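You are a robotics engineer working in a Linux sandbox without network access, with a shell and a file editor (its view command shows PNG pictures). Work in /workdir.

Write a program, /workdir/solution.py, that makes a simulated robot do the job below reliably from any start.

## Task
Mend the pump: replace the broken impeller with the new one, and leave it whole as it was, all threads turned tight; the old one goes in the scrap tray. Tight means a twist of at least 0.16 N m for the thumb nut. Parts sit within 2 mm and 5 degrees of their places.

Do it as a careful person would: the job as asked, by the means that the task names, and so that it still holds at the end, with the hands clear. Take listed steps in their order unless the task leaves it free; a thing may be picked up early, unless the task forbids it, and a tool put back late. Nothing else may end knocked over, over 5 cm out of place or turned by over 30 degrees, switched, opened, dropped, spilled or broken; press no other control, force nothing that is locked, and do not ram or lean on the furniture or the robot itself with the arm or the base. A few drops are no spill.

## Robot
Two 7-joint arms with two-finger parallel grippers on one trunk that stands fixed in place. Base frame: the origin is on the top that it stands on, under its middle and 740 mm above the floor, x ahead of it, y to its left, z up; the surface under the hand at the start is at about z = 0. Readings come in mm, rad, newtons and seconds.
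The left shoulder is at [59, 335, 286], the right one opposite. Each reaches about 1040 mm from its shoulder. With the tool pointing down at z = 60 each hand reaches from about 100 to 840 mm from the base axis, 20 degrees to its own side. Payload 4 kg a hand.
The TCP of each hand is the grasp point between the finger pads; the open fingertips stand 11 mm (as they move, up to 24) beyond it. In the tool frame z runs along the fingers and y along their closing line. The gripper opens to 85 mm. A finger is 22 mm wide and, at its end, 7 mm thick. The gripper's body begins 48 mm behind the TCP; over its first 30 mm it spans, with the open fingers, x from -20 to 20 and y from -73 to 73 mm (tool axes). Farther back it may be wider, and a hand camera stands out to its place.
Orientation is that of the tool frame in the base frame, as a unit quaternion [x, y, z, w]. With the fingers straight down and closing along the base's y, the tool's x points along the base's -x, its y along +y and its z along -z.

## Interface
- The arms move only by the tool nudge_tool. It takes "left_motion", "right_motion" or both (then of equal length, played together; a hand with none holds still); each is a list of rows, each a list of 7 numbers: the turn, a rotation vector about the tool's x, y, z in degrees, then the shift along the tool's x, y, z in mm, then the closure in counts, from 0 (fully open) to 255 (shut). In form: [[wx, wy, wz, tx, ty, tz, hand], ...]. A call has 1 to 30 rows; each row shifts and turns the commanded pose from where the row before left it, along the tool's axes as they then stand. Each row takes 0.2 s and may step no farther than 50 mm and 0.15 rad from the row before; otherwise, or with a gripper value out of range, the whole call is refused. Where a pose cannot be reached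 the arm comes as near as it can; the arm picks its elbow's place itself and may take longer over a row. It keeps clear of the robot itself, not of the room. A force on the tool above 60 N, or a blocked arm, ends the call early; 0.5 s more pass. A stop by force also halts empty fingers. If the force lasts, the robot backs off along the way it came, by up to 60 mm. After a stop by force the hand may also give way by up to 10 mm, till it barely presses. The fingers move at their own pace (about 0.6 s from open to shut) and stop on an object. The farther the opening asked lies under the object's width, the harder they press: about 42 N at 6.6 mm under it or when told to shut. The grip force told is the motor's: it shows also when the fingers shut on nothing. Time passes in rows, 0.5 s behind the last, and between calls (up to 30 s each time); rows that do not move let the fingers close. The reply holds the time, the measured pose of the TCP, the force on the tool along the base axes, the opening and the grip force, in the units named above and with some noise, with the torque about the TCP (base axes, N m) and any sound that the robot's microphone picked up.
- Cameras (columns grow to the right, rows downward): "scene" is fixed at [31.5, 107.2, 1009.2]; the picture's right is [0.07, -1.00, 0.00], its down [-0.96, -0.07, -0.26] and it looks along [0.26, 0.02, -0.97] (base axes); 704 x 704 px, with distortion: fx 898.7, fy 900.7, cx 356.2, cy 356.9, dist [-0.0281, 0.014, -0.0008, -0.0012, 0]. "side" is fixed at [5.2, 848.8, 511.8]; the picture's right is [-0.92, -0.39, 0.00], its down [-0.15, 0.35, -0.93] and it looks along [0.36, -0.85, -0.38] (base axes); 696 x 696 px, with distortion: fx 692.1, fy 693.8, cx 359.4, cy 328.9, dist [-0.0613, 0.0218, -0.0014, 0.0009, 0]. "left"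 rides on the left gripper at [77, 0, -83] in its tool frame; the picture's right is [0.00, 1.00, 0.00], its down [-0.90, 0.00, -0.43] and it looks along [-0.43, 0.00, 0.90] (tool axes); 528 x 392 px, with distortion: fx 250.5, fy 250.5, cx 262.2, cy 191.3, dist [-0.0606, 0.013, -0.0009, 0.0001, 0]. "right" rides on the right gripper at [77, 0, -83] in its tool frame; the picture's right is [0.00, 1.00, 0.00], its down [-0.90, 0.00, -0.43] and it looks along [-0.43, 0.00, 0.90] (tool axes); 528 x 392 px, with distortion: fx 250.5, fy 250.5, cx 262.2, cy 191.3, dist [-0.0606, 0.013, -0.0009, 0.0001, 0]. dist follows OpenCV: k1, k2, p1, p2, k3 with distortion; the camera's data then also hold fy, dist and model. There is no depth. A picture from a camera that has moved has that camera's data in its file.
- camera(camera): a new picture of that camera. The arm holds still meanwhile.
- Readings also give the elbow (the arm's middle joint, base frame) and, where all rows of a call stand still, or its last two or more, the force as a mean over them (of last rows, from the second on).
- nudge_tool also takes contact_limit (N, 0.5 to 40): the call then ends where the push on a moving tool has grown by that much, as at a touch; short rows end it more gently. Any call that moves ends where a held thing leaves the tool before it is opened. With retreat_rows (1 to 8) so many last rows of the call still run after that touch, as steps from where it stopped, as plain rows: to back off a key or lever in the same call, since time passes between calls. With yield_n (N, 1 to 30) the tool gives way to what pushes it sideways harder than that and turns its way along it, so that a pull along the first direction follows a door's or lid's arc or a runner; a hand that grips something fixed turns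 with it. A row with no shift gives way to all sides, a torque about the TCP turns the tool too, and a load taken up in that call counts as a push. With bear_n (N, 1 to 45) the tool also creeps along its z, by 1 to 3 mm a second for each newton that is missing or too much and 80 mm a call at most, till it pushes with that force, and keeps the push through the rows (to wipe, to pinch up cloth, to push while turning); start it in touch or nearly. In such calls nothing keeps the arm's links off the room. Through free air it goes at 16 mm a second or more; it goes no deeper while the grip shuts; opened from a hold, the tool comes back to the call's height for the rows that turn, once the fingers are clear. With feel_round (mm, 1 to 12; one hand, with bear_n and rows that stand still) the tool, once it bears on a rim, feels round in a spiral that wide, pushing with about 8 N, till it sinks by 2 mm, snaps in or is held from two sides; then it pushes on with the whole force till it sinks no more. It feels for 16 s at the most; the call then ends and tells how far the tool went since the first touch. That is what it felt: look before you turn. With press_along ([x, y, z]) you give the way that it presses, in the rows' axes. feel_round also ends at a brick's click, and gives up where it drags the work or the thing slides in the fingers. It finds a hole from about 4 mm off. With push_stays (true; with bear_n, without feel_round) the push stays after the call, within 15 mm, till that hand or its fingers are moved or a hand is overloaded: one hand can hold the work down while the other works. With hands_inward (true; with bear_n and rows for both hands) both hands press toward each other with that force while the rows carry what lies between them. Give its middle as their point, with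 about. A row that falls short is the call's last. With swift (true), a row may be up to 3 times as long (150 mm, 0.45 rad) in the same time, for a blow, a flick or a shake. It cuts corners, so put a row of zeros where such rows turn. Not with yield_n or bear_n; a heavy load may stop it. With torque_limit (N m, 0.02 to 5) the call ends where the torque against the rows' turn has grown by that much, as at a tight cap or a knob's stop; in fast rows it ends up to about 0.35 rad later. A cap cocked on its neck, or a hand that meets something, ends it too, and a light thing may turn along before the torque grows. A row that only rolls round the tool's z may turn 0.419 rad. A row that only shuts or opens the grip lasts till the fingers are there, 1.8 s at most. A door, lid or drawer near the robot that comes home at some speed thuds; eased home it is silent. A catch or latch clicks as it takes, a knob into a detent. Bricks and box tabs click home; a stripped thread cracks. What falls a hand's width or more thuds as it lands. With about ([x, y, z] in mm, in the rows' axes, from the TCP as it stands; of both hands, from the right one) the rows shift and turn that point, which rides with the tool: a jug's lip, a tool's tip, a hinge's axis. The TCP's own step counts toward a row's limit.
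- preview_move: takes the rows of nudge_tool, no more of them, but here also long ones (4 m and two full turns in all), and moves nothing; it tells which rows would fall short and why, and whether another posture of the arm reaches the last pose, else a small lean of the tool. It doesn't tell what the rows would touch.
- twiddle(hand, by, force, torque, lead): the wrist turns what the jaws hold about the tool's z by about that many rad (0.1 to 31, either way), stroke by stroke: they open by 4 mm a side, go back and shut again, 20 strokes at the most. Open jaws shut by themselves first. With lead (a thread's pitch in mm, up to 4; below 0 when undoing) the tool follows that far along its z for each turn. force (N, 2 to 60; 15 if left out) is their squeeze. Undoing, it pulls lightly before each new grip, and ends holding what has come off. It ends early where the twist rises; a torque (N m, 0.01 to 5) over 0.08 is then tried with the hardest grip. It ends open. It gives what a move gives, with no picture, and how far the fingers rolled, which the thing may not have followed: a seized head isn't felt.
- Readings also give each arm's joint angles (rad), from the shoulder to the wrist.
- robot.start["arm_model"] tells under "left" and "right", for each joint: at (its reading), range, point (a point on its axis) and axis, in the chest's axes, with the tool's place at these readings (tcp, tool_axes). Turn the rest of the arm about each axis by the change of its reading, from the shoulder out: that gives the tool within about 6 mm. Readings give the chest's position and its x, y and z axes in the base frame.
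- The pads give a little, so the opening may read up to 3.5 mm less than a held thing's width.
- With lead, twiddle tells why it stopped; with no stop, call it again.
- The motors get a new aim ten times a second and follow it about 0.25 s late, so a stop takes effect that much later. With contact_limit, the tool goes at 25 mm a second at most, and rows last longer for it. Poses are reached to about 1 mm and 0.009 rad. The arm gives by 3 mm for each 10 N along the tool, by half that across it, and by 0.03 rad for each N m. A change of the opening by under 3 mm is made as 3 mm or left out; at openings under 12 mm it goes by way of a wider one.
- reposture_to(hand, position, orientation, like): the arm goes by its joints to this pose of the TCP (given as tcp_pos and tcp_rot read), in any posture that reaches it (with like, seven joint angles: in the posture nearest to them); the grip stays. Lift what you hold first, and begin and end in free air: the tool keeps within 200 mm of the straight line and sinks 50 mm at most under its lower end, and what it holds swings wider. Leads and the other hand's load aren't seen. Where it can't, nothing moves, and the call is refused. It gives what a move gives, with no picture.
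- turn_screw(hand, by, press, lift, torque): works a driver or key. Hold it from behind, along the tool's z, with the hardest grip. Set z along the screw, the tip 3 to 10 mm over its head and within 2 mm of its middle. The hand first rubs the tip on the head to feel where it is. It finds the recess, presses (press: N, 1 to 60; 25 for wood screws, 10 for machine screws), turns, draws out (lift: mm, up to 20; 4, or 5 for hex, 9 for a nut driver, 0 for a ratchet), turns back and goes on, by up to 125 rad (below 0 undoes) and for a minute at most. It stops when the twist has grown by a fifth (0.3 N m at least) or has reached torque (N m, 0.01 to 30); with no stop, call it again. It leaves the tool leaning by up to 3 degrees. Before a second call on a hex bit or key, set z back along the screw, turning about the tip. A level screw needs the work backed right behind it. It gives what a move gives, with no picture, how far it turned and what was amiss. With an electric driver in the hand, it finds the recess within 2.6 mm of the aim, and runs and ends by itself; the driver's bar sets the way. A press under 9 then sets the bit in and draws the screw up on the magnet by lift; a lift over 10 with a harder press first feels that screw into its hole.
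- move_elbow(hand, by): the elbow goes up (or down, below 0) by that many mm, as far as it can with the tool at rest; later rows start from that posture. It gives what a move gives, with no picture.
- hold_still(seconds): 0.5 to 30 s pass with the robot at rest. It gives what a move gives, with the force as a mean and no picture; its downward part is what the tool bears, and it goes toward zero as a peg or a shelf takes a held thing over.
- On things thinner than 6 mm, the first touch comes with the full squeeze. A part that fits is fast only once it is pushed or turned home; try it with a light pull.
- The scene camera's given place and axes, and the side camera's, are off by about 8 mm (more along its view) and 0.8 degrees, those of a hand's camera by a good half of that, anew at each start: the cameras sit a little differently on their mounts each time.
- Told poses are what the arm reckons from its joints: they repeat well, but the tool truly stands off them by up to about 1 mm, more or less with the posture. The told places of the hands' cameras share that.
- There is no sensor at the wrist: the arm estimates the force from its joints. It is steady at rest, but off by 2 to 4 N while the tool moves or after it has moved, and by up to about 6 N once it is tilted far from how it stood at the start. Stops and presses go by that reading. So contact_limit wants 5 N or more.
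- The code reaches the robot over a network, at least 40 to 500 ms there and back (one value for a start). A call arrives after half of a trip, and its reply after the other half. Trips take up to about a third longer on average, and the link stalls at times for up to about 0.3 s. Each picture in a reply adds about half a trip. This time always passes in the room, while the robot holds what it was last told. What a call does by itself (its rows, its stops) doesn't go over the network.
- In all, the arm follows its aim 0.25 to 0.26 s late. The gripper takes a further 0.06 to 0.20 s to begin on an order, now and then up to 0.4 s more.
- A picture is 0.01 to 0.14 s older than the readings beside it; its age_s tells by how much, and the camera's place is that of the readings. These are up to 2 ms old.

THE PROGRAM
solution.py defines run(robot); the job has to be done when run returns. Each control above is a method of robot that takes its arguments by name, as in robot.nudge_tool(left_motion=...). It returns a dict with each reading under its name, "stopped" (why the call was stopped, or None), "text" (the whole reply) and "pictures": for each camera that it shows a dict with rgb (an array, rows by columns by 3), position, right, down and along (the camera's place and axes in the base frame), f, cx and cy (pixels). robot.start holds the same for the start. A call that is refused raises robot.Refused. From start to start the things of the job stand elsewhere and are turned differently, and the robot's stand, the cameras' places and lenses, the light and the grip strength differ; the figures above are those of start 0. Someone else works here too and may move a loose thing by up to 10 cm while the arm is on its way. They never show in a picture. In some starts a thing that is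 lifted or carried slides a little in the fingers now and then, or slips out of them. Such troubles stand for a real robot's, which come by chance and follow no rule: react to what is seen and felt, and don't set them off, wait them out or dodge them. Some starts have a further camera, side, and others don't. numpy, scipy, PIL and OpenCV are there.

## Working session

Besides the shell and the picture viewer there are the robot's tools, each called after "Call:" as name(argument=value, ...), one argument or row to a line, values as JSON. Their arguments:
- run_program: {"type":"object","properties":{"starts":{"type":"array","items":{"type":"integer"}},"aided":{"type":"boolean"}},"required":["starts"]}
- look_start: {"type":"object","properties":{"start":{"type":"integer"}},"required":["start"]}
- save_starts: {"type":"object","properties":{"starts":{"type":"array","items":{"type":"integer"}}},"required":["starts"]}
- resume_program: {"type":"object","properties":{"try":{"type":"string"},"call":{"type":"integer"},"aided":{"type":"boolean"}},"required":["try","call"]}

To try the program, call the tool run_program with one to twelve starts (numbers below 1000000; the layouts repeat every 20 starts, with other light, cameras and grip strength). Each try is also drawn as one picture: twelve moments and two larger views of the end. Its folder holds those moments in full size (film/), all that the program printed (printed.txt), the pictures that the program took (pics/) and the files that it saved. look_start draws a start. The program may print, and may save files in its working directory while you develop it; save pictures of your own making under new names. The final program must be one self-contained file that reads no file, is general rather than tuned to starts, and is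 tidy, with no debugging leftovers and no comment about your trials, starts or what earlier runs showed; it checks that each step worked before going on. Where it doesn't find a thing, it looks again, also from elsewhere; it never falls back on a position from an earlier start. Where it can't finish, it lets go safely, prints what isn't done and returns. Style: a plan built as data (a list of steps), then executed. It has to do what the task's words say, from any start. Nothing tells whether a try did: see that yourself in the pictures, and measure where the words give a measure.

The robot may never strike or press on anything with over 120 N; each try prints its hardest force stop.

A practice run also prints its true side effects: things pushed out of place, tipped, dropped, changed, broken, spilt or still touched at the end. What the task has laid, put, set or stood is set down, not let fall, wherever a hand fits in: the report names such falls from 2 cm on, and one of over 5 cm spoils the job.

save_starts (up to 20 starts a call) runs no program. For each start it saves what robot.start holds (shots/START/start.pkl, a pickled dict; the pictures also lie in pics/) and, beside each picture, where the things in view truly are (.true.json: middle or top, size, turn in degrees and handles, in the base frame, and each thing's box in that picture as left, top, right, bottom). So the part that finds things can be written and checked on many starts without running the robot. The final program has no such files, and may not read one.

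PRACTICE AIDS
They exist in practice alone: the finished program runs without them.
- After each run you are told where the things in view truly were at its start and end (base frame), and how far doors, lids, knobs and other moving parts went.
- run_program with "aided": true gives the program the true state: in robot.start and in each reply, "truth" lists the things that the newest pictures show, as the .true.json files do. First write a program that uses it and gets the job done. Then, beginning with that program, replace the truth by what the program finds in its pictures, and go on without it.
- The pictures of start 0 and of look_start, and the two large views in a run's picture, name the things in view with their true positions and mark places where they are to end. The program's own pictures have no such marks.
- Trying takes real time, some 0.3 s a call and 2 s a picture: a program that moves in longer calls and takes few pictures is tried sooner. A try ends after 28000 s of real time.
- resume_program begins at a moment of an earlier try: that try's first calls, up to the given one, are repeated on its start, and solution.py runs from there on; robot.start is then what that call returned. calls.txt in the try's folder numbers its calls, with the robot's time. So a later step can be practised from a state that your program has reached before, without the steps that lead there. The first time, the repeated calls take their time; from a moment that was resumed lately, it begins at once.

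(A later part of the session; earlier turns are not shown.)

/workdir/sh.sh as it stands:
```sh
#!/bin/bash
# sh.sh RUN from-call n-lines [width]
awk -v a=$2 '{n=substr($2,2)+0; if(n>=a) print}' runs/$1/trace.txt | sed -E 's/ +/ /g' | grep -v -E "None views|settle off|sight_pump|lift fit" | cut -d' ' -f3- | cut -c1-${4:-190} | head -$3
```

Call:
run_program(
  starts=[4,6,14,19,16,17,5,7,18,0,1,3],
  aided=true,
)

```text
start 4: the program ran to its end; ended at 453 s after 190 calls; force stops 0; side effects: none; picture: runs/075_start4/film.png
truly, at the start (base frame, mm): pump motor middle [202.0, -82.0, 61.0], turned -121.0 degrees; new impeller middle [361.0, -226.0, 8.0], turned -19.0 degrees; pump housing middle [193.0, -96.0, 97.0], turned -121.0 degrees; clamp ring middle [208.0, -72.0, 116.0], turned -121.0 degrees; lock cap middle [202.0, -82.0, 94.0], turned -121.0 degrees; thumb nut middle [226.0, -127.0, 123.0], turned -121.0 degrees; thumb nut middle [228.0, -38.0, 123.0], turned -121.0 degrees; thumb nut middle [151.0, -81.0, 123.0], turned -121.0 degrees; broken impeller middle [202.0, -82.0, 79.0], turned -121.0 degrees; scrap tray top [191.0, 122.0, 4.0], turned -85.0 degrees; pump leaflet middle [589.0, 140.0, 133.0], turned -90.0 degrees; pointer post middle [450.0, -530.0, 30.0], turned 0.0 degrees; wheel stand middle [531.0, -410.0, 50.0], turned 0.0 degrees; pointer nut middle [580.0, -530.0, 10.0], turned 0.0 degrees; pointer middle [325.0, -530.0, 5.0], turned 6.0 degrees; crown middle [415.0, 190.0, 9.0], turned -90.0 degrees
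truly, at the end (base frame, mm): pump motor middle [202.0, -83.0, 61.0], turned -122.0 degrees; new impeller middle [361.0, -226.0, 8.0], turned -19.0 degrees; pump housing middle [193.0, -97.0, 97.0], turned -122.0 degrees; clamp ring middle [208.0, -73.0, 117.0], turned -122.0 degrees; lock cap middle [202.0, -83.0, 94.0], turned -122.0 degrees; thumb nut middle [330.0, -129.0, 11.0], turned 21.0 degrees; thumb nut middle [229.0, -39.0, 123.0], turned -122.0 degrees; thumb nut middle [151.0, -81.0, 123.0], turned -122.0 degrees; broken impeller middle [202.0, -83.0, 79.0], turned -122.0 degrees; scrap tray top [191.0, 122.0, 4.0], turned -85.0 degrees; prize wheel leaflet middle [675.0, -186.0, 133.0], turned 0.0 degrees; pump leaflet middle [589.0, 140.0, 133.0], turned -90.0 degrees; fountain base middle [337.0, 490.0, 40.0], turned -90.0 degrees; auger middle [230.0, 640.0, 79.0], turned -70.0 degrees; medium tier middle [253.0, 320.0, 13.0], turned -90.0 degrees; auger nut middle [215.0, 570.0, 12.0], turned -90.0 degrees
case (531, -130, -10, 0)
RECOVERED
The pump is mended.
robot 453 s, real 329 s, cpu 27, calls 190, pictures 43

start 6: the program ran to its end; ended at 543 s after 214 calls; force stops 0; side effects: none; picture: runs/075_start6/film.png
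truly, at the start (base frame, mm): pump motor middle [171.0, -6.0, 61.0], turned -120.0 degrees; new impeller middle [312.0, -222.0, 8.0], turned 69.0 degrees; pump housing middle [162.0, -20.0, 97.0], turned -120.0 degrees; clamp ring middle [176.0, 4.0, 116.0], turned -120.0 degrees; lock cap middle [171.0, -6.0, 94.0], turned -120.0 degrees; thumb nut middle [196.0, -50.0, 123.0], turned -120.0 degrees; thumb nut middle [196.0, 38.0, 123.0], turned -120.0 degrees; thumb nut middle [120.0, -6.0, 123.0], turned -120.0 degrees; broken impeller middle [171.0, -6.0, 79.0], turned -120.0 degrees; scrap tray top [351.0, 55.0, 4.0], turned 81.0 degrees; pump leaflet middle [589.0, 140.0, 133.0], turned -90.0 degrees; small tier middle [310.0, 195.0, 12.0], turned -90.0 degrees; crown middle [415.0, 190.0, 9.0], turned -90.0 degrees; scrap tray middle [351.0, 55.0, 11.0], turned 81.0 degrees; switch knob middle [220.0, 215.0, 9.0], turned -20.0 degrees; large tier middle [400.0, 310.0, 13.0], turned -90.0 degrees
truly, at the end (base frame, mm): pump motor middle [171.0, -6.0, 61.0], turned -120.0 degrees; new impeller middle [312.0, -222.0, 8.0], turned 69.0 degrees; pump housing middle [162.0, -20.0, 97.0], turned -120.0 degrees; clamp ring middle [176.0, 4.0, 117.0], turned -120.0 degrees; lock cap middle [171.0, -6.0, 94.0], turned -120.0 degrees; thumb nut middle [300.0, -40.0, 11.0], turned 135.0 degrees; thumb nut middle [196.0, 38.0, 123.0], turned -120.0 degrees; thumb nut middle [120.0, -6.0, 123.0], turned -120.0 degrees; broken impeller middle [171.0, -6.0, 79.0], turned -120.0 degrees; scrap tray top [351.0, 55.0, 4.0], turned 81.0 degrees; scrap tray middle [351.0, 55.0, 11.0], turned 81.0 degrees; pump leaflet middle [589.0, 140.0, 133.0], turned -90.0 degrees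; prize wheel leaflet middle [685.0, -193.0, 133.0], turned 1.0 degrees; fountain base middle [338.0, 490.0, 40.0], turned -90.0 degrees; auger middle [230.0, 640.0, 79.0], turned -70.0 degrees; medium tier middle [253.0, 320.0, 13.0], turned -90.0 degrees
case (510, -190, -30, 1)
RECOVERED
The pump is mended.
robot 543 s, real 372 s, cpu 24, calls 214, pictures 38

start 14: the program ran to its end; ended at 393 s after 157 calls; force stops 0; side effects: none; picture: runs/075_start14/film.png
truly, at the start (base frame, mm): pump motor middle [187.0, -25.0, 61.0], turned -89.0 degrees; new impeller middle [388.0, -111.0, 8.0], turned 61.0 degrees; coin trap middle [187.0, -25.0, 86.0], turned -89.0 degrees; pump housing middle [187.0, -42.0, 97.0], turned -89.0 degrees; clamp ring middle [187.0, -14.0, 116.0], turned -89.0 degrees; lock cap middle [187.0, -25.0, 94.0], turned -89.0 degrees; thumb nut middle [232.0, -50.0, 123.0], turned -89.0 degrees; thumb nut middle [186.0, 25.0, 123.0], turned -89.0 degrees; thumb nut middle [143.0, -52.0, 123.0], turned -89.0 degrees; broken impeller middle [187.0, -25.0, 79.0], turned -89.0 degrees; scrap tray top [352.0, 125.0, 4.0], turned -61.0 degrees; pump leaflet middle [589.0, 190.0, 133.0], turned -90.0 degrees; crown middle [415.0, 240.0, 9.0], turned -90.0 degrees; scrap tray middle [352.0, 125.0, 11.0], turned -61.0 degrees; small tier middle [310.0, 245.0, 12.0], turned -90.0 degrees; large tier middle [400.0, 360.0, 13.0], turned -90.0 degrees
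truly, at the end (base frame, mm): pump motor middle [188.0, -26.0, 61.0], turned -89.0 degrees; new impeller middle [388.0, -111.0, 8.0], turned 61.0 degrees; pump housing middle [188.0, -42.0, 97.0], turned -89.0 degrees; clamp ring middle [187.0, -14.0, 117.0], turned -89.0 degrees; lock cap middle [188.0, -26.0, 94.0], turned -89.0 degrees; thumb nut middle [172.0, 101.0, 11.0], turned 134.0 degrees; thumb nut middle [187.0, 25.0, 123.0], turned -89.0 degrees; thumb nut middle [144.0, -52.0, 123.0], turned -89.0 degrees; broken impeller middle [187.0, -26.0, 79.0], turned -89.0 degrees; scrap tray top [352.0, 125.0, 4.0], turned -61.0 degrees; prize wheel leaflet middle [675.0, -137.0, 133.0], turned 0.0 degrees; scrap tray middle [352.0, 125.0, 11.0], turned -61.0 degrees; fountain base middle [338.0, 540.0, 40.0], turned -90.0 degrees; medium tier middle [253.0, 370.0, 13.0], turned -90.0 degrees; wheel disc middle [290.0, -345.0, 16.0], turned 14.0 degrees; pump leaflet middle [589.0, 190.0, 133.0], turned -90.0 degrees
case (474, -45, -8, 0)
RECOVERED
The pump is mended.
robot 393 s, real 301 s, cpu 19, calls 157, pictures 29

start 19: the program ran to its end; ended at 497 s after 177 calls; force stops 0; side effects: none; picture: runs/075_start19/film.png
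truly, at the start (base frame, mm): pump motor middle [238.0, -91.0, 61.0], turned -87.0 degrees; new impeller middle [388.0, -56.0, 8.0], turned 111.0 degrees; pump housing middle [239.0, -107.0, 97.0], turned -87.0 degrees; clamp ring middle [237.0, -79.0, 116.0], turned -87.0 degrees; lock cap middle [238.0, -91.0, 94.0], turned -87.0 degrees; thumb nut middle [283.0, -114.0, 123.0], turned -87.0 degrees; thumb nut middle [235.0, -40.0, 123.0], turned -87.0 degrees; thumb nut middle [195.0, -119.0, 123.0], turned -87.0 degrees; broken impeller middle [238.0, -91.0, 79.0], turned -87.0 degrees; scrap tray top [257.0, 62.0, 4.0], turned -96.0 degrees; pointer post middle [450.0, -530.0, 30.0], turned 0.0 degrees; wheel stand middle [531.0, -410.0, 50.0], turned 0.0 degrees; pointer nut middle [580.0, -530.0, 10.0], turned 0.0 degrees; pointer middle [325.0, -530.0, 5.0], turned 6.0 degrees; wheel disc middle [290.0, -395.0, 16.0], turned 14.0 degrees; peg block middle [325.0, -597.0, 11.0], turned 0.0 degrees
truly, at the end (base frame, mm): pump motor middle [238.0, -91.0, 61.0], turned -87.0 degrees; new impeller middle [388.0, -56.0, 8.0], turned 111.0 degrees; pump housing middle [239.0, -108.0, 97.0], turned -87.0 degrees; clamp ring middle [238.0, -80.0, 117.0], turned -87.0 degrees; lock cap middle [238.0, -91.0, 94.0], turned -87.0 degrees; thumb nut middle [320.0, -211.0, 11.0], turned -154.0 degrees; thumb nut middle [235.0, -40.0, 123.0], turned -87.0 degrees; thumb nut middle [196.0, -119.0, 123.0], turned -87.0 degrees; broken impeller middle [238.0, -91.0, 79.0], turned -87.0 degrees; scrap tray top [257.0, 62.0, 4.0], turned -96.0 degrees; prize wheel leaflet middle [675.0, -187.0, 133.0], turned 0.0 degrees; pump leaflet middle [589.0, 140.0, 133.0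], turned -90.0 degrees; scrap tray middle [257.0, 62.0, 11.0], turned -96.0 degrees; fountain base middle [338.0, 490.0, 40.0], turned -90.0 degrees; medium tier middle [253.0, 320.0, 13.0], turned -90.0 degrees; auger nut middle [215.0, 570.0, 12.0], turned -90.0 degrees
case (476, -76, -8, 1)
RECOVERED
The pump is mended.
robot 497 s, real 351 s, cpu 20, calls 177, pictures 30

start 16: the program ran to its end; ended at 329 s after 130 calls; force stops 0; side effects: none; picture: runs/075_start16/film.png
truly, at the start (base frame, mm): pump motor middle [309.0, -58.0, 61.0], turned -84.0 degrees; new impeller middle [316.0, -232.0, 8.0], turned -31.0 degrees; coin trap middle [309.0, -58.0, 86.0], turned -84.0 degrees; pump housing middle [311.0, -75.0, 97.0], turned -84.0 degrees; clamp ring middle [308.0, -47.0, 116.0], turned -84.0 degrees; lock cap middle [309.0, -58.0, 94.0], turned -84.0 degrees; thumb nut middle [356.0, -80.0, 123.0], turned -84.0 degrees; thumb nut middle [304.0, -8.0, 123.0], turned -84.0 degrees; thumb nut middle [268.0, -88.0, 123.0], turned -84.0 degrees; broken impeller middle [309.0, -58.0, 79.0], turned -84.0 degrees; scrap tray top [147.0, 62.0, 4.0], turned -75.0 degrees; pump leaflet middle [589.0, 140.0, 133.0], turned -90.0 degrees; wheel disc middle [290.0, -395.0, 16.0], turned 14.0 degrees; crown middle [415.0, 190.0, 9.0], turned -90.0 degrees; wheel stand middle [531.0, -410.0, 50.0], turned 0.0 degrees; small tier middle [310.0, 195.0, 12.0], turned -90.0 degrees
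truly, at the end (base frame, mm): pump motor middle [310.0, -59.0, 61.0], turned -85.0 degrees; new impeller middle [316.0, -232.0, 8.0], turned -31.0 degrees; coin trap middle [310.0, -59.0, 86.0], turned -85.0 degrees; pump housing middle [311.0, -75.0, 97.0], turned -85.0 degrees; clamp ring middle [309.0, -47.0, 117.0], turned -85.0 degrees; lock cap middle [310.0, -59.0, 94.0], turned -85.0 degrees; thumb nut middle [478.0, 10.0, 11.0], turned 107.0 degrees; thumb nut middle [305.0, -8.0, 123.0], turned -85.0 degrees; thumb nut middle [268.0, -88.0, 123.0], turned -85.0 degrees; broken impeller middle [310.0, -59.0, 79.0], turned -85.0 degrees; scrap tray top [147.0, 62.0, 4.0], turned -75.0 degrees; prize wheel leaflet middle [675.0, -186.0, 133.0], turned 0.0 degrees; pump leaflet middle [589.0, 140.0, 133.0], turned -90.0 degrees; fountain base middle [337.0, 490.0, 40.0], turned -90.0 degrees; auger middle [230.0, 640.0, 79.0], turned -70.0 degrees; medium tier middle [253.0, 320.0, 13.0], turned -90.0 degrees
case (478, 10, -8, 0)
RECOVERED
The pump is mended.
robot 329 s, real 266 s, cpu 17, calls 130, pictures 25

start 17: the program ran to its end; ended at 619 s after 254 calls; force stops 0; side effects: none; picture: runs/075_start17/film.png
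truly, at the start (base frame, mm): pump motor middle [241.0, 4.0, 61.0], turned -72.0 degrees; new impeller middle [396.0, 156.0, 8.0], turned -25.0 degrees; coin trap middle [241.0, 4.0, 86.0], turned -72.0 degrees; pump housing middle [246.0, -11.0, 97.0], turned -72.0 degrees; clamp ring middle [237.0, 15.0, 116.0], turned -72.0 degrees; lock cap middle [241.0, 4.0, 94.0], turned -72.0 degrees; thumb nut middle [291.0, -6.0, 123.0], turned -72.0 degrees; thumb nut middle [225.0, 53.0, 123.0], turned -72.0 degrees; thumb nut middle [207.0, -34.0, 123.0], turned -72.0 degrees; broken impeller middle [241.0, 4.0, 79.0], turned -72.0 degrees; scrap tray top [182.0, 184.0, 4.0], turned -57.0 degrees; pump leaflet middle [589.0, 240.0, 133.0], turned -90.0 degrees; crown middle [415.0, 290.0, 9.0], turned -90.0 degrees; prize wheel leaflet middle [675.0, -86.0, 133.0], turned 0.0 degrees; large tier middle [400.0, 410.0, 13.0], turned -90.0 degrees; small tier middle [310.0, 295.0, 12.0], turned -90.0 degrees
truly, at the end (base frame, mm): pump motor middle [242.0, 4.0, 61.0], turned -72.0 degrees; new impeller middle [396.0, 156.0, 8.0], turned -25.0 degrees; coin trap middle [242.0, 4.0, 86.0], turned -72.0 degrees; pump housing middle [247.0, -12.0, 97.0], turned -72.0 degrees; clamp ring middle [239.0, 15.0, 117.0], turned -72.0 degrees; lock cap middle [242.0, 4.0, 94.0], turned -72.0 degrees; thumb nut middle [361.0, 61.0, 11.0], turned 137.0 degrees; thumb nut middle [227.0, 52.0, 123.0], turned -72.0 degrees; thumb nut middle [208.0, -34.0, 123.0], turned -72.0 degrees; broken impeller middle [242.0, 4.0, 79.0], turned -72.0 degrees; scrap tray top [182.0, 184.0, 4.0], turned -57.0 degrees; prize wheel leaflet middle [675.0, -86.0, 133.0], turned 0.0 degrees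; wheel disc middle [290.0, -295.0, 16.0], turned 14.0 degrees; wheel stand middle [531.0, -310.0, 50.0], turned 0.0 degrees; medium tier middle [253.0, 420.0, 13.0], turned -90.0 degrees; fountain base middle [337.0, 590.0, 40.0], turned -90.0 degrees
case (505, -50, -15, 1)
RECOVERED
The pump is mended.
robot 619 s, real 420 s, cpu 30, calls 252, pictures 46

start 5: the program ran to its end; ended at 524 s after 206 calls; force stops 0; side effects: wheel leaflet was pushed out of place; picture: runs/075_start5/film.png
truly, at the start (base frame, mm): pump motor middle [205.0, -52.0, 61.0], turned -125.0 degrees; new impeller middle [364.0, 153.0, 8.0], turned 129.0 degrees; coin trap middle [205.0, -52.0, 86.0], turned -125.0 degrees; pump housing middle [195.0, -66.0, 97.0], turned -125.0 degrees; clamp ring middle [211.0, -43.0, 116.0], turned -125.0 degrees; lock cap middle [205.0, -52.0, 94.0], turned -125.0 degrees; thumb nut middle [226.0, -99.0, 123.0], turned -125.0 degrees; thumb nut middle [234.0, -11.0, 123.0], turned -125.0 degrees; thumb nut middle [154.0, -47.0, 123.0], turned -125.0 degrees; broken impeller middle [205.0, -52.0, 79.0], turned -125.0 degrees; scrap tray top [242.0, 147.0, 4.0], turned -17.0 degrees; wheel stand middle [531.0, -310.0, 50.0], turned 0.0 degrees; pointer post middle [450.0, -430.0, 30.0], turned 0.0 degrees; wheel disc middle [290.0, -295.0, 16.0], turned 14.0 degrees; pointer nut middle [580.0, -430.0, 10.0], turned 0.0 degrees; pointer middle [325.0, -430.0, 5.0], turned 6.0 degrees
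truly, at the end (base frame, mm): pump motor middle [205.0, -53.0, 61.0], turned -125.0 degrees; new impeller middle [364.0, 153.0, 8.0], turned 129.0 degrees; coin trap middle [205.0, -53.0, 86.0], turned -125.0 degrees; pump housing middle [195.0, -66.0, 97.0], turned -125.0 degrees; clamp ring middle [212.0, -43.0, 117.0], turned -125.0 degrees; lock cap middle [205.0, -53.0, 94.0], turned -125.0 degrees; thumb nut middle [341.0, -90.0, 11.0], turned -3.0 degrees; thumb nut middle [235.0, -11.0, 123.0], turned -125.0 degrees; thumb nut middle [154.0, -48.0, 123.0], turned -125.0 degrees; broken impeller middle [205.0, -53.0, 79.0], turned -125.0 degrees; scrap tray top [242.0, 147.0, 4.0], turned -17.0 degrees; wheel disc middle [290.0, -295.0, 16.0], turned 14.0 degrees; wheel stand middle [531.0, -310.0, 50.0], turned 0.0 degrees; medium tier middle [253.0, 420.0, 13.0], turned -90.0 degrees; prize wheel leaflet middle [738.0, -51.0, 133.0], turned -2.0 degrees; large tier middle [400.0, 410.0, 13.0], turned -90.0 degrees
case (528, -75, -20, 0)
RECOVERED
The pump is mended.
robot 523 s, real 369 s, cpu 31, calls 206, pictures 49

start 7: the program ran to its end; ended at 807 s after 344 calls; force stops 0; side effects: wheel leaflet was pushed out of place; picture: runs/075_start7/film.png
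truly, at the start (base frame, mm): pump motor middle [187.0, -55.0, 61.0], turned -85.0 degrees; new impeller middle [264.0, -204.0, 8.0], turned 101.0 degrees; pump housing middle [189.0, -72.0, 97.0], turned -85.0 degrees; clamp ring middle [186.0, -44.0, 116.0], turned -85.0 degrees; lock cap middle [187.0, -55.0, 94.0], turned -85.0 degrees; thumb nut middle [234.0, -77.0, 123.0], turned -85.0 degrees; thumb nut middle [183.0, -5.0, 123.0], turned -85.0 degrees; thumb nut middle [146.0, -85.0, 123.0], turned -85.0 degrees; broken impeller middle [187.0, -55.0, 79.0], turned -85.0 degrees; scrap tray top [345.0, 28.0, 4.0], turned -90.0 degrees; pump leaflet middle [589.0, 140.0, 133.0], turned -90.0 degrees; crown middle [415.0, 190.0, 9.0], turned -90.0 degrees; scrap tray middle [345.0, 28.0, 11.0], turned -90.0 degrees; small tier middle [310.0, 195.0, 12.0], turned -90.0 degrees; wheel disc middle [290.0, -395.0, 16.0], turned 14.0 degrees; large tier middle [400.0, 310.0, 13.0], turned -90.0 degrees
truly, at the end (base frame, mm): pump motor middle [189.0, -55.0, 61.0], turned -85.0 degrees; new impeller middle [264.0, -204.0, 8.0], turned 101.0 degrees; pump housing middle [190.0, -72.0, 97.0], turned -85.0 degrees; clamp ring middle [188.0, -44.0, 117.0], turned -85.0 degrees; lock cap middle [189.0, -55.0, 94.0], turned -85.0 degrees; thumb nut middle [565.0, -233.0, 14.0], turned 35.0 degrees; thumb nut middle [184.0, -5.0, 123.0], turned -85.0 degrees; thumb nut middle [147.0, -85.0, 123.0], turned -85.0 degrees; broken impeller middle [189.0, -56.0, 79.0], turned -85.0 degrees; scrap tray top [345.0, 28.0, 4.0], turned -90.0 degrees; scrap tray middle [345.0, 28.0, 11.0], turned -90.0 degrees; pump leaflet middle [575.0, 144.0, 133.0], turned -94.0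 degrees; fountain base middle [337.0, 490.0, 40.0], turned -90.0 degrees; auger middle [230.0, 640.0, 79.0], turned -70.0 degrees; medium tier middle [253.0, 320.0, 13.0], turned -90.0 degrees; auger nut middle [215.0, 570.0, 12.0], turned -90.0 degrees
case (497, -222, -45, 0)
494 Could not put things right: the fingers are empty
567 Could not put things right: the thumb nut 1 is not to be seen
639 Could not put things right: the thumb nut 1 is not to be seen
710 Could not put things right: the thumb nut 1 is not to be seen
780 Could not put things right: the thumb nut 1 is not to be seen
NOT RECOVERED
The pump is mended.
robot 806 s, real 520 s, cpu 57, calls 344, pictures 108

start 18: the program ran to its end; ended at 882 s after 389 calls; force stops 0; side effects: none; picture: runs/075_start18/film.png
truly, at the start (base frame, mm): pump motor middle [227.0, -100.0, 61.0], turned -63.0 degrees; new impeller middle [391.0, 120.0, 8.0], turned -86.0 degrees; coin trap middle [227.0, -100.0, 86.0], turned -63.0 degrees; pump housing middle [235.0, -115.0, 97.0], turned -63.0 degrees; clamp ring middle [222.0, -90.0, 116.0], turned -63.0 degrees; lock cap middle [227.0, -100.0, 94.0], turned -63.0 degrees; thumb nut middle [278.0, -103.0, 123.0], turned -63.0 degrees; thumb nut middle [204.0, -55.0, 123.0], turned -63.0 degrees; thumb nut middle [199.0, -143.0, 123.0], turned -63.0 degrees; broken impeller middle [227.0, -100.0, 79.0], turned -63.0 degrees; scrap tray top [262.0, 91.0, 4.0], turned -86.0 degrees; pointer post middle [450.0, -530.0, 30.0], turned 0.0 degrees; wheel stand middle [531.0, -410.0, 50.0], turned 0.0 degrees; pump leaflet middle [589.0, 140.0, 133.0], turned -90.0 degrees; pointer middle [325.0, -530.0, 5.0], turned 6.0 degrees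; wheel disc middle [290.0, -395.0, 16.0], turned 14.0 degrees
truly, at the end (base frame, mm): pump motor middle [228.0, -100.0, 61.0], turned -63.0 degrees; new impeller middle [391.0, 120.0, 8.0], turned -86.0 degrees; coin trap middle [227.0, -100.0, 86.0], turned -63.0 degrees; pump housing middle [234.0, -115.0, 97.0], turned -68.0 degrees; clamp ring middle [223.0, -89.0, 117.0], turned -63.0 degrees; lock cap middle [228.0, -100.0, 94.0], turned -63.0 degrees; thumb nut middle [340.0, -40.0, 11.0], turned 42.0 degrees; thumb nut middle [321.0, 11.0, 11.0], turned 52.0 degrees; thumb nut middle [170.0, 30.0, 11.0], turned 107.0 degrees; broken impeller middle [227.0, -100.0, 79.0], turned -63.0 degrees; scrap tray top [262.0, 91.0, 4.0], turned -86.0 degrees; scrap tray middle [262.0, 91.0, 11.0], turned -86.0 degrees; wheel disc middle [290.0, -395.0, 16.0], turned 14.0 degrees; small tier middle [310.0, 195.0, 12.0], turned -90.0 degrees; switch knob middle [220.0, 215.0, 9.0], turned -20.0 degrees; fountain base middle [337.0, 490.0, 40.0], turned -90.0 degrees
case None
DROP clamp ring
614 Could not take off the clamp ring: the fingers are empty
DROP clamp ring
794 Could not put on the clamp ring: the fingers are empty
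The pump is mended.
robot 881 s, real 651 s, cpu 38, calls 387, pictures 71

start 0: the program ran to its end; ended at 955 s after 390 calls; force stops 0; side effects: none; picture: runs/075_start0/film.png
truly, at the start (base frame, mm): pump motor middle [275.0, 33.0, 61.0], turned -75.0 degrees; new impeller middle [408.0, -134.0, 8.0], turned -175.0 degrees; coin trap middle [275.0, 33.0, 86.0], turned -75.0 degrees; pump housing middle [279.0, 17.0, 97.0], turned -75.0 degrees; clamp ring middle [272.0, 44.0, 116.0], turned -75.0 degrees; lock cap middle [275.0, 33.0, 94.0], turned -75.0 degrees; thumb nut middle [324.0, 20.0, 123.0], turned -75.0 degrees; thumb nut middle [262.0, 83.0, 123.0], turned -75.0 degrees; thumb nut middle [239.0, -3.0, 123.0], turned -75.0 degrees; broken impeller middle [275.0, 33.0, 79.0], turned -75.0 degrees; scrap tray top [285.0, 196.0, 4.0], turned -89.0 degrees; pump leaflet middle [589.0, 240.0, 133.0], turned -90.0 degrees; crown middle [415.0, 290.0, 9.0], turned -90.0 degrees; small tier middle [310.0, 295.0, 12.0], turned -90.0 degrees; scrap tray middle [285.0, 196.0, 11.0], turned -89.0 degrees; large tier middle [400.0, 410.0, 13.0], turned -90.0 degrees
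truly, at the end (base frame, mm): pump motor middle [275.0, 34.0, 61.0], turned -75.0 degrees; new impeller middle [408.0, -134.0, 8.0], turned -175.0 degrees; coin trap middle [275.0, 35.0, 86.0], turned -73.0 degrees; pump housing middle [281.0, 19.0, 97.0], turned -69.0 degrees; clamp ring middle [272.0, 46.0, 117.0], turned -75.0 degrees; lock cap middle [275.0, 34.0, 94.0], turned -75.0 degrees; thumb nut middle [390.0, 90.0, 11.0], turned 18.0 degrees; thumb nut middle [170.0, 130.0, 11.0], turned 66.0 degrees; thumb nut middle [170.0, -60.0, 11.0], turned 37.0 degrees; broken impeller middle [275.0, 34.0, 79.0], turned -75.0 degrees; scrap tray top [285.0, 196.0, 4.0], turned -89.0 degrees; scrap tray middle [285.0, 196.0, 11.0], turned -89.0 degrees; small tier middle [310.0, 295.0, 12.0], turned -90.0 degrees; switch knob middle [220.0, 315.0, 9.0], turned -20.0 degrees; crown middle [415.0, 290.0, 9.0], turned -90.0 degrees; wheel disc middle [290.0, -295.0, 16.0], turned 14.0 degrees
case None
DROP clamp ring
638 Could not take off the clamp ring: the fingers are empty
DROP clamp ring
887 Could not put on the clamp ring: the fingers are empty
The pump is mended.
robot 955 s, real 701 s, cpu 53, calls 388, pictures 77

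start 1: the program ran to its end; ended at 936 s after 394 calls; force stops 0; side effects: none; picture: runs/075_start1/film.png
truly, at the start (base frame, mm): pump motor middle [321.0, -49.0, 61.0], turned -98.0 degrees; new impeller middle [123.0, -39.0, 8.0], turned 101.0 degrees; coin trap middle [320.0, -49.0, 86.0], turned -98.0 degrees; pump housing middle [318.0, -65.0, 97.0], turned -98.0 degrees; clamp ring middle [322.0, -38.0, 116.0], turned -98.0 degrees; lock cap middle [321.0, -49.0, 94.0], turned -98.0 degrees; thumb nut middle [361.0, -81.0, 123.0], turned -98.0 degrees; thumb nut middle [328.0, 1.0, 123.0], turned -98.0 degrees; thumb nut middle [273.0, -68.0, 123.0], turned -98.0 degrees; broken impeller middle [320.0, -49.0, 79.0], turned -98.0 degrees; scrap tray top [112.0, 148.0, 4.0], turned -101.0 degrees; wheel stand middle [531.0, -310.0, 50.0], turned 0.0 degrees; pointer post middle [450.0, -430.0, 30.0], turned 0.0 degrees; pump leaflet middle [589.0, 240.0, 133.0], turned -90.0 degrees; wheel disc middle [290.0, -295.0, 16.0], turned 14.0 degrees; pointer nut middle [580.0, -430.0, 10.0], turned 0.0 degrees
truly, at the end (base frame, mm): pump motor middle [321.0, -49.0, 61.0], turned -99.0 degrees; new impeller middle [123.0, -39.0, 8.0], turned 101.0 degrees; coin trap middle [321.0, -49.0, 86.0], turned -99.0 degrees; pump housing middle [318.0, -65.0, 97.0], turned -99.0 degrees; clamp ring middle [323.0, -38.0, 117.0], turned -98.0 degrees; lock cap middle [321.0, -49.0, 94.0], turned -99.0 degrees; thumb nut middle [221.0, 20.0, 11.0], turned 79.0 degrees; thumb nut middle [391.0, 61.0, 11.0], turned 9.0 degrees; thumb nut middle [260.0, 80.0, 11.0], turned 45.0 degrees; broken impeller middle [321.0, -49.0, 79.0],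 turned -99.0 degrees; scrap tray top [112.0, 148.0, 4.0], turned -101.0 degrees; wheel disc middle [290.0, -295.0, 16.0], turned 14.0 degrees; scrap tray middle [112.0, 148.0, 11.0], turned -101.0 degrees; prize wheel leaflet middle [675.0, -87.0, 133.0], turned 0.0 degrees; wheel stand middle [531.0, -310.0, 50.0], turned 0.0 degrees; medium tier middle [253.0, 420.0, 13.0], turned -90.0 degrees
case None
DROP clamp ring
667 Could not take off the clamp ring: the fingers are empty
DROP clamp ring
856 Could not put on the clamp ring: the fingers are empty
The pump is mended.
robot 936 s, real 672 s, cpu 38, calls 392, pictures 68

start 3: the program ran to its end; ended at 1057 s after 430 calls; force stops 0; side effects: none; picture: runs/075_start3/film.png
truly, at the start (base frame, mm): pump motor middle [274.0, -107.0, 61.0], turned -84.0 degrees; new impeller middle [424.0, -211.0, 8.0], turned 3.0 degrees; pump housing middle [276.0, -123.0, 97.0], turned -84.0 degrees; clamp ring middle [273.0, -95.0, 116.0], turned -84.0 degrees; lock cap middle [274.0, -107.0, 94.0], turned -84.0 degrees; thumb nut middle [321.0, -128.0, 123.0], turned -84.0 degrees; thumb nut middle [269.0, -56.0, 123.0], turned -84.0 degrees; thumb nut middle [233.0, -136.0, 123.0], turned -84.0 degrees; broken impeller middle [274.0, -107.0, 79.0], turned -84.0 degrees; scrap tray top [227.0, 66.0, 4.0], turned -83.0 degrees; pump leaflet middle [589.0, 140.0, 133.0], turned -90.0 degrees; pointer post middle [450.0, -530.0, 30.0], turned 0.0 degrees; wheel stand middle [531.0, -410.0, 50.0], turned 0.0 degrees; pointer middle [325.0, -530.0, 5.0], turned 6.0 degrees; pointer nut middle [580.0, -530.0, 10.0], turned 0.0 degrees; wheel disc middle [290.0, -395.0, 16.0], turned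 14.0 degrees
truly, at the end (base frame, mm): pump motor middle [274.0, -107.0, 61.0], turned -83.0 degrees; new impeller middle [424.0, -211.0, 8.0], turned 3.0 degrees; coin trap middle [274.0, -107.0, 86.0], turned -83.0 degrees; pump housing middle [276.0, -124.0, 97.0], turned -84.0 degrees; clamp ring middle [273.0, -96.0, 117.0], turned -84.0 degrees; lock cap middle [274.0, -107.0, 94.0], turned -83.0 degrees; thumb nut middle [406.0, -60.0, 11.0], turned 62.0 degrees; thumb nut middle [457.0, 101.0, 12.0], turned 17.0 degrees; thumb nut middle [160.0, -70.0, 11.0], turned 147.0 degrees; broken impeller middle [274.0, -107.0, 79.0], turned -83.0 degrees; scrap tray top [227.0, 66.0, 4.0], turned -83.0 degrees; scrap tray middle [227.0, 66.0, 11.0], turned -83.0 degrees; wheel disc middle [290.0, -395.0, 16.0], turned 14.0 degrees; small tier middle [310.0, 195.0, 12.0], turned -90.0 degrees; switch knob middle [220.0, 215.0, 9.0], turned -20.0 degrees; crown middle [415.0, 190.0, 9.0], turned -90.0 degrees
case None
DROP clamp ring
636 Could not take off the clamp ring: the fingers are empty
DROP clamp ring
965 Could not put on the clamp ring: the fingers are empty
The pump is mended.
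robot 1057 s, real 758 s, cpu 54, calls 428, pictures 80
```

```bash
cd /workdir; for s in 5 6 7; do echo == $s; ./sh.sh 075_start$s 0 900 200 | grep -A200 -E "STAGED" | grep -E "STAGED|ANYWAY.*s=0\.[4-9]|TROUBLE|HOLD|lower short" | sed -E 's/ q=\[.*//; s/ TRUE \[\(/ T/; s/\), \(.*//' | cut -c1-170 | head -6;  ./sh.sh 075_start$s 0 900 200 | grep -B3 STAGED | cut -c1-120; done; for s in 18 0; do echo == $s; ./sh.sh 075_start$s 0 2000 200 | grep -E "DROP|ANYWAY|HOLD clamp" | sed -E 's/ q=\[.*//; s/ place=\[[^]]*\]//; s/ TRUE.*//' | cut -c1-130; done; ls runs/075_start18/pics | grep -c true; ls runs/075_start18 | head -20 | tr '\n' ' '
```

```text
== 5
#112 STAGED nut
#149 ANYWAY thumb nut place=[485. -70. 68.] s=0.46 n=71 at=[514.8 -66. 25.1] tilt=108 yaw=150 low=7.7 T[528.0, -75.0, 14.0], 0
#170 ANYWAY thumb nut place=[525. -75. 20.] s=0.99 n=169 at=[526.6 -75.4 3.9] tilt=1 yaw=1 low=3.8 T[528.0, -75.0, 14.0], 0
#186 HOLD thumb nut 1 hold=[ 5.7 -0.4 33.6] w=24.0 ff=40.2 stance=[517.8 -75.7 35.9 0.2 30. ]
#192 lower short=6.1 off=[0.6 0.8] F=[-0.8 -0.7 1.3]
#203 ANYWAY thumb nut place=[340.3 -89.2 15.8] s=0.89 n=197 at=[340.3 -91.4 0.1] tilt=2 yaw=34 low=-0.1 T[341.0, -90.0, 11.0], 0
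#91 == stage
#92 sight thumb nut s=0.92 n=71 at=[330.6 -90.3 0. ] d=[-0.1 -0.1 0. ] err=[-0.4 -0.3] dyaw=160 z=0 tilt=0
#109 lower short=17.3 off=[-0.8 -0.5] F=[-1.1 -0.7 -0.3]
#112 STAGED nut
== 6
#108 STAGED nut
#136 ANYWAY thumb nut place=[ 485. -180. 44.] s=0.57 n=63 at=[ 506.5 -188.9 16.3] tilt=92 yaw=-33 low=3.9 T[498.0, -184.0, 15.0], 90
#147 HOLD thumb nut 1 hold=[-15.8 -3.7 30.5] w=24.0 ff=29.6 stance=[ 477. -179.4 31.9 -15. 35.2]
#153 lower short=5.8 off=[-0.6 0. ] F=[3. 2.5 2.2]
#164 ANYWAY thumb nut place=[308.6 -45.3 12.5] s=0.86 n=173 at=[305.7 -62.5 11.6] tilt=90 yaw=-175 low=0.0 T[305.0, -52.0, 12.0], 90
#175 HOLD thumb nut 1 hold=[ 5.8 -0.4 17.1] w=14.9 ff=29.9 stance=[306.7 -72.2 26.6 -84.6 -15.3]
#91 sight thumb nut s=0.89 n=63 at=[300. -39.5 0. ] d=[-0.1 0.6 0. ] err=[ 0. -0.5] dyaw=158 z=0 tilt=0
#91 == stage
#92 sight thumb nut s=0.93 n=66 at=[300. -39.5 0. ] d=[0. 0. 0.] err=[ 0. -0.5] dyaw=158 z=0 tilt=0
#108 STAGED nut
== 7
#109 STAGED nut
#184 ANYWAY thumb nut place=[ 500. -235. 14.] s=0.97 n=173 at=[ 499.6 -234.9 3.1] tilt=2 yaw=-31 low=2.9 T[499.0, -235.0, 14.0], 0
#201 lower short=16.0 off=[0.9 0.9] F=[-1.9 -1.7 0.4]
#202 ** TROUBLE the fingers are empty [play < shut < gather < stand_up < recover]
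#237 ** TROUBLE the thumb nut 1 is not to be seen [locate < stand_up < recover]
#270 ** TROUBLE the thumb nut 1 is not to be seen [locate < stand_up < recover]
#91 == stage
#92 sight thumb nut s=0.87 n=66 at=[200.2 80.4 0. ] d=[0. 0.1 0. ] err=[ 0.2 -0.6] dyaw=156 z=0 tilt=0
#106 lower short=15.7 off=[0.8 0. ] F=[-1.1 -1.8 -0.3]
#109 STAGED nut
== 18
#249 HOLD clamp ring hold=[ 0.1 0. 26.5] w=40.3 ff=38.6 stance=[ 227.7 -100. 135.5 -77.5 -0.3]
#251 DROP clamp ring at [ 341.7 -180.3 176.9]
#262 ANYWAY clamp ring s=0.11 n=61 at=[ 343.1 -175.9 3.9] tilt=88 yaw=-60 low=-34.2
#272 ANYWAY clamp ring s=0.99 n=891 at=[ 312. -187.8 12.8] tilt=20 yaw=56 low=1.5
#283 HOLD clamp ring hold=[-4.6 -0.2 29.6] w=40.7 ff=38.5 stance=[ 314.1 -191.9 42.4 -242.4 0. ]
#300 ANYWAY clamp ring s=1.00 n=926 at=[ 350.2 -230.4 0.3] tilt=0 yaw=88 low=1.5
#310 HOLD clamp ring hold=[-0. 0.1 26.4] w=40.3 ff=38.8 stance=[ 349.9 -230.3 26.5 -122. 0. ]
#333 HOLD clamp ring hold=[-0.6 -0.3 26.9] w=40.7 ff=38.6 stance=[ 340.5 -239.3 26.9 -271.8 0.2]
#334 DROP clamp ring at [ 340.5 -239.7 149. ]
#345 ANYWAY clamp ring s=1.00 n=865 at=[ 342.7 -237.3 0.7] tilt=0 yaw=89 low=2.0
#356 HOLD clamp ring hold=[ 0.2 0. 26.8] w=40.7 ff=38.7 stance=[ 342.5 -237. 26.8 -271. -0.1]
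== 0
#246 HOLD clamp ring hold=[-1. -0.8 26.7] w=41.0 ff=41.9 stance=[274.4 34.6 135.8 -75. -0.3]
#248 DROP clamp ring at [273.2 -26.9 177. ]
#259 ANYWAY clamp ring s=0.35 n=168 at=[265.6 -16.9 38.8] tilt=170 yaw=167 low=20.9
#265 ANYWAY clamp ring s=0.38 n=172 at=[265.5 -16.3 33.5] tilt=9 yaw=46 low=29.2
#275 ANYWAY clamp ring s=0.07 n=53 at=[ 296.4 -173. 131.4] tilt=85 yaw=53 low=73.5
#284 ANYWAY clamp ring s=0.97 n=756 at=[279.7 -62.5 21. ] tilt=20 yaw=-12 low=1.5
#291 ANYWAY clamp ring s=0.98 n=768 at=[279.5 -62.5 20.8] tilt=20 yaw=107 low=1.5
#299 HOLD clamp ring hold=[-0.7 -0.5 27.7] w=40.6 ff=42.1 stance=[283.3 -72.8 46.3 -72.8 -25.2]
#317 ANYWAY clamp ring s=0.99 n=948 at=[ 280.2 -149.6 0.2] tilt=0 yaw=16 low=1.6
#329 HOLD clamp ring hold=[-0.3 -0.7 26.5] w=40.6 ff=41.5 stance=[ 280. -149.4 26.5 -119.1 -0.1]
#351 HOLD clamp ring hold=[-0.2 -0.5 26.4] w=41.0 ff=41.2 stance=[ 270. -130.9 26.5 -134.5 -0.1]
#352 DROP clamp ring at [ 270.2 -130.2 177.8]
#363 ANYWAY clamp ring s=1.00 n=868 at=[ 268.1 -129.4 -0. ] tilt=0 yaw=106 low=1.4
#374 HOLD clamp ring hold=[ 0.2 -0.7 27. ] w=41.0 ff=41.4 stance=[ 268.2 -129.8 27. -134.5 0.1]
0
calls.txt film film.png meta.pkl pics printed.txt solution.py state_0000.pkl state_0004.pkl state_0018.pkl state_0094.pkl state_0168.pkl state_0236.pkl state_0252.pkl state_0300.pkl state_0321.pkl state_0335.pkl state_0345.pkl trace.txt 
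```

```bash
cd /workdir; ls; wc -l src/*; diff -r src /tmp/src_073
```

```text
__pycache__
blind.py
boxchk.py
by.py
cal016.pkl
col.py
dev.py
dim.py
ds.py
e1.py
e10.py
e11.py
e12.py
e13.py
e14.py
e15.py
e16.py
e17.py
e18.py
e19.py
e2.py
e20.py
e21.py
e22.py
e23.py
e24.py
e25.py
e26.py
e27.py
e28.py
e29.py
e3.py
e4.py
e5.py
e6.py
e7.py
e8.py
e9.py
ed.py
glare.py
glob1.py
key.sh
lay.py
lens0.npy
lib0.py
lib1.py
mc.py
mc_plan.py
mk.sh
mont.py
nat.py
nook.py
ov.py
pics
probe.py
q.py
q2.py
q3.py
q4.py
q5.py
q6.py
rep.py
rl.py
rs.sh
runs
s0.py
sh.sh
shots
shots.py
slides.py
solution.py
src
srch.py
srch2.py
stage.py
stage2.py
start0
surv.py
t1.py
t10.py
t2.py
t3.py
t4.py
t5.py
t6.py
t7.py
t8.py
t9.py
tr.sh
v
vis.py
   85 src/a_head.py
   78 src/b_shapes.py
  125 src/c_view.py
  226 src/d_fit.py
  167 src/e_arm.py
   77 src/f_room.py
  377 src/g_job.py
  562 src/h_hands.py
   48 src/i_plan.py
 1745 total
diff -r src/d_fit.py /tmp/src_073/d_fit.py
200c200
< def likeliest_place(shape, views, floor, odds, top=130):
---
> def likeliest_place(shape, views, floor, odds):
204c204
<     for z in range(8, top, 6):
---
>     for z in range(8, 130, 6):
diff -r src/e_arm.py /tmp/src_073/e_arm.py
25,29d24
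< def backward(stance):
<     """The change of a stance that draws the hand back along its fingers by 1 mm."""
<     return np.r_[-attitude(*stance[3:])[:, 2], 0, 0]
< 
< 
135c130
<         self.move(self.stance + 70 * backward(self.stance))
---
>         self.move(self.stance - 70 * np.r_[self.tool.axes[:, 2], 0, 0])
diff -r src/f_room.py /tmp/src_073/f_room.py
7d6
< NOOK = BACK + 30            # what has rolled beyond this x can only be got at from the front
diff -r src/g_job.py /tmp/src_073/g_job.py
95c95
< def rough_grasps(part, pose, yaws=range(0, 360, 15), leans=range(-40, 31, 10)):
---
> def rough_grasps(part, pose):
100c100
<     for yaw, lean in product(yaws, leans):
---
>     for yaw, lean in product(range(0, 360, 15), range(-40, 31, 10)):
195c195
<     def look_down(self, xy, z=225, yaw=-90, lean=0):
---
>     def look_down(self, xy, z=225, yaw=-90):
197c197
<         wish = np.array([*xy, z, yaw, lean])
---
>         wish = np.array([*xy, z, yaw, 0])
212,217d211
<     def close_views(self, place):
<         """Three views of a place: from all round, or slantwise from the front if it is in a nook."""
<         if place[0] > NOOK:
<             return [self.look_down((BACK - 40, place[1] + aside), 190, -aside / 2, 30) for aside in (70, 20, -30)]
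<         return [self.look_down(place[:2], place[2] + 95, yaw) for yaw in (-30, -130, -230)]
< 
292,294d285
<         vote, place = likeliest_place(part.shape, views, floor[floor[:, 0] > NOOK - 80] + (80, 0, 0), 1, top=22)
<         if vote > 0.04:
<             yield place
303c294
<                 views = [view.behind(hiding) for view in self.close_views(place)]
---
>                 views = [self.look_down(place[:2], place[2] + 95, yaw).behind(hiding) for yaw in (-30, -130, -230)]
diff -r src/h_hands.py /tmp/src_073/h_hands.py
448,449d447
<         if arm.stance[0] > BACK and arm.stance[2] < CARRY:
<             arm.move(arm.stance + 150 * backward(arm.stance), climb=8)
497,499c495,497
<     def grasp_as_it_lies(self, part):
<         """A grip and a stance: proper ones, or rough ones if there is no room for those or they have just failed."""
<         pose = self.loose[part]
---
>     def gather(self, part):
>         """Take a part as it lies: properly, or anyhow if there is no room for that or it has just failed."""
>         arm, pose = self.arm, self.loose[part]
505c503
<             stances = self.arm.unwound(stances)
---
>             stances = arm.unwound(stances)
508,509c506,507
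<                 return grip, stances[merit.argmax()]
<         if pose.pos[0] < BACK:
---
>                 break
>         else:
511,518c509,510
<         grip, (stance,), _ = rough_grasps(part, pose.nudged((-6, 0, 0)), [(-15, -30, 0)[self.misses % 3]], [35])
<         return grip, stance
< 
<     def gather(self, part):
<         """Take a fallen part, coming in by touch: from above, or along the fingers among the tall things."""
<         arm = self.arm
<         grip, grasp = self.grasp_as_it_lies(part)
<         above = grasp + UP * (part.shape.span(self.loose[part])[1] + fingertip(grip.width) + 10 - grasp[2])
---
>         grasp = stances[merit.argmax()]
>         above = grasp + UP * (part.shape.span(pose)[1] + fingertip(grip.width) + 10 - grasp[2])
521c513
<         self.travel(above + (backward(grasp) if grasp[0] > BACK else UP) * (LEAFLET_TOP - above[2]))
---
>         self.travel(above + UP * (LEAFLET_TOP - above[2]))
527c519
<         if grip not in (part.grip, part.foot_grip):
---
>         if grasps is rough_grasps:
```

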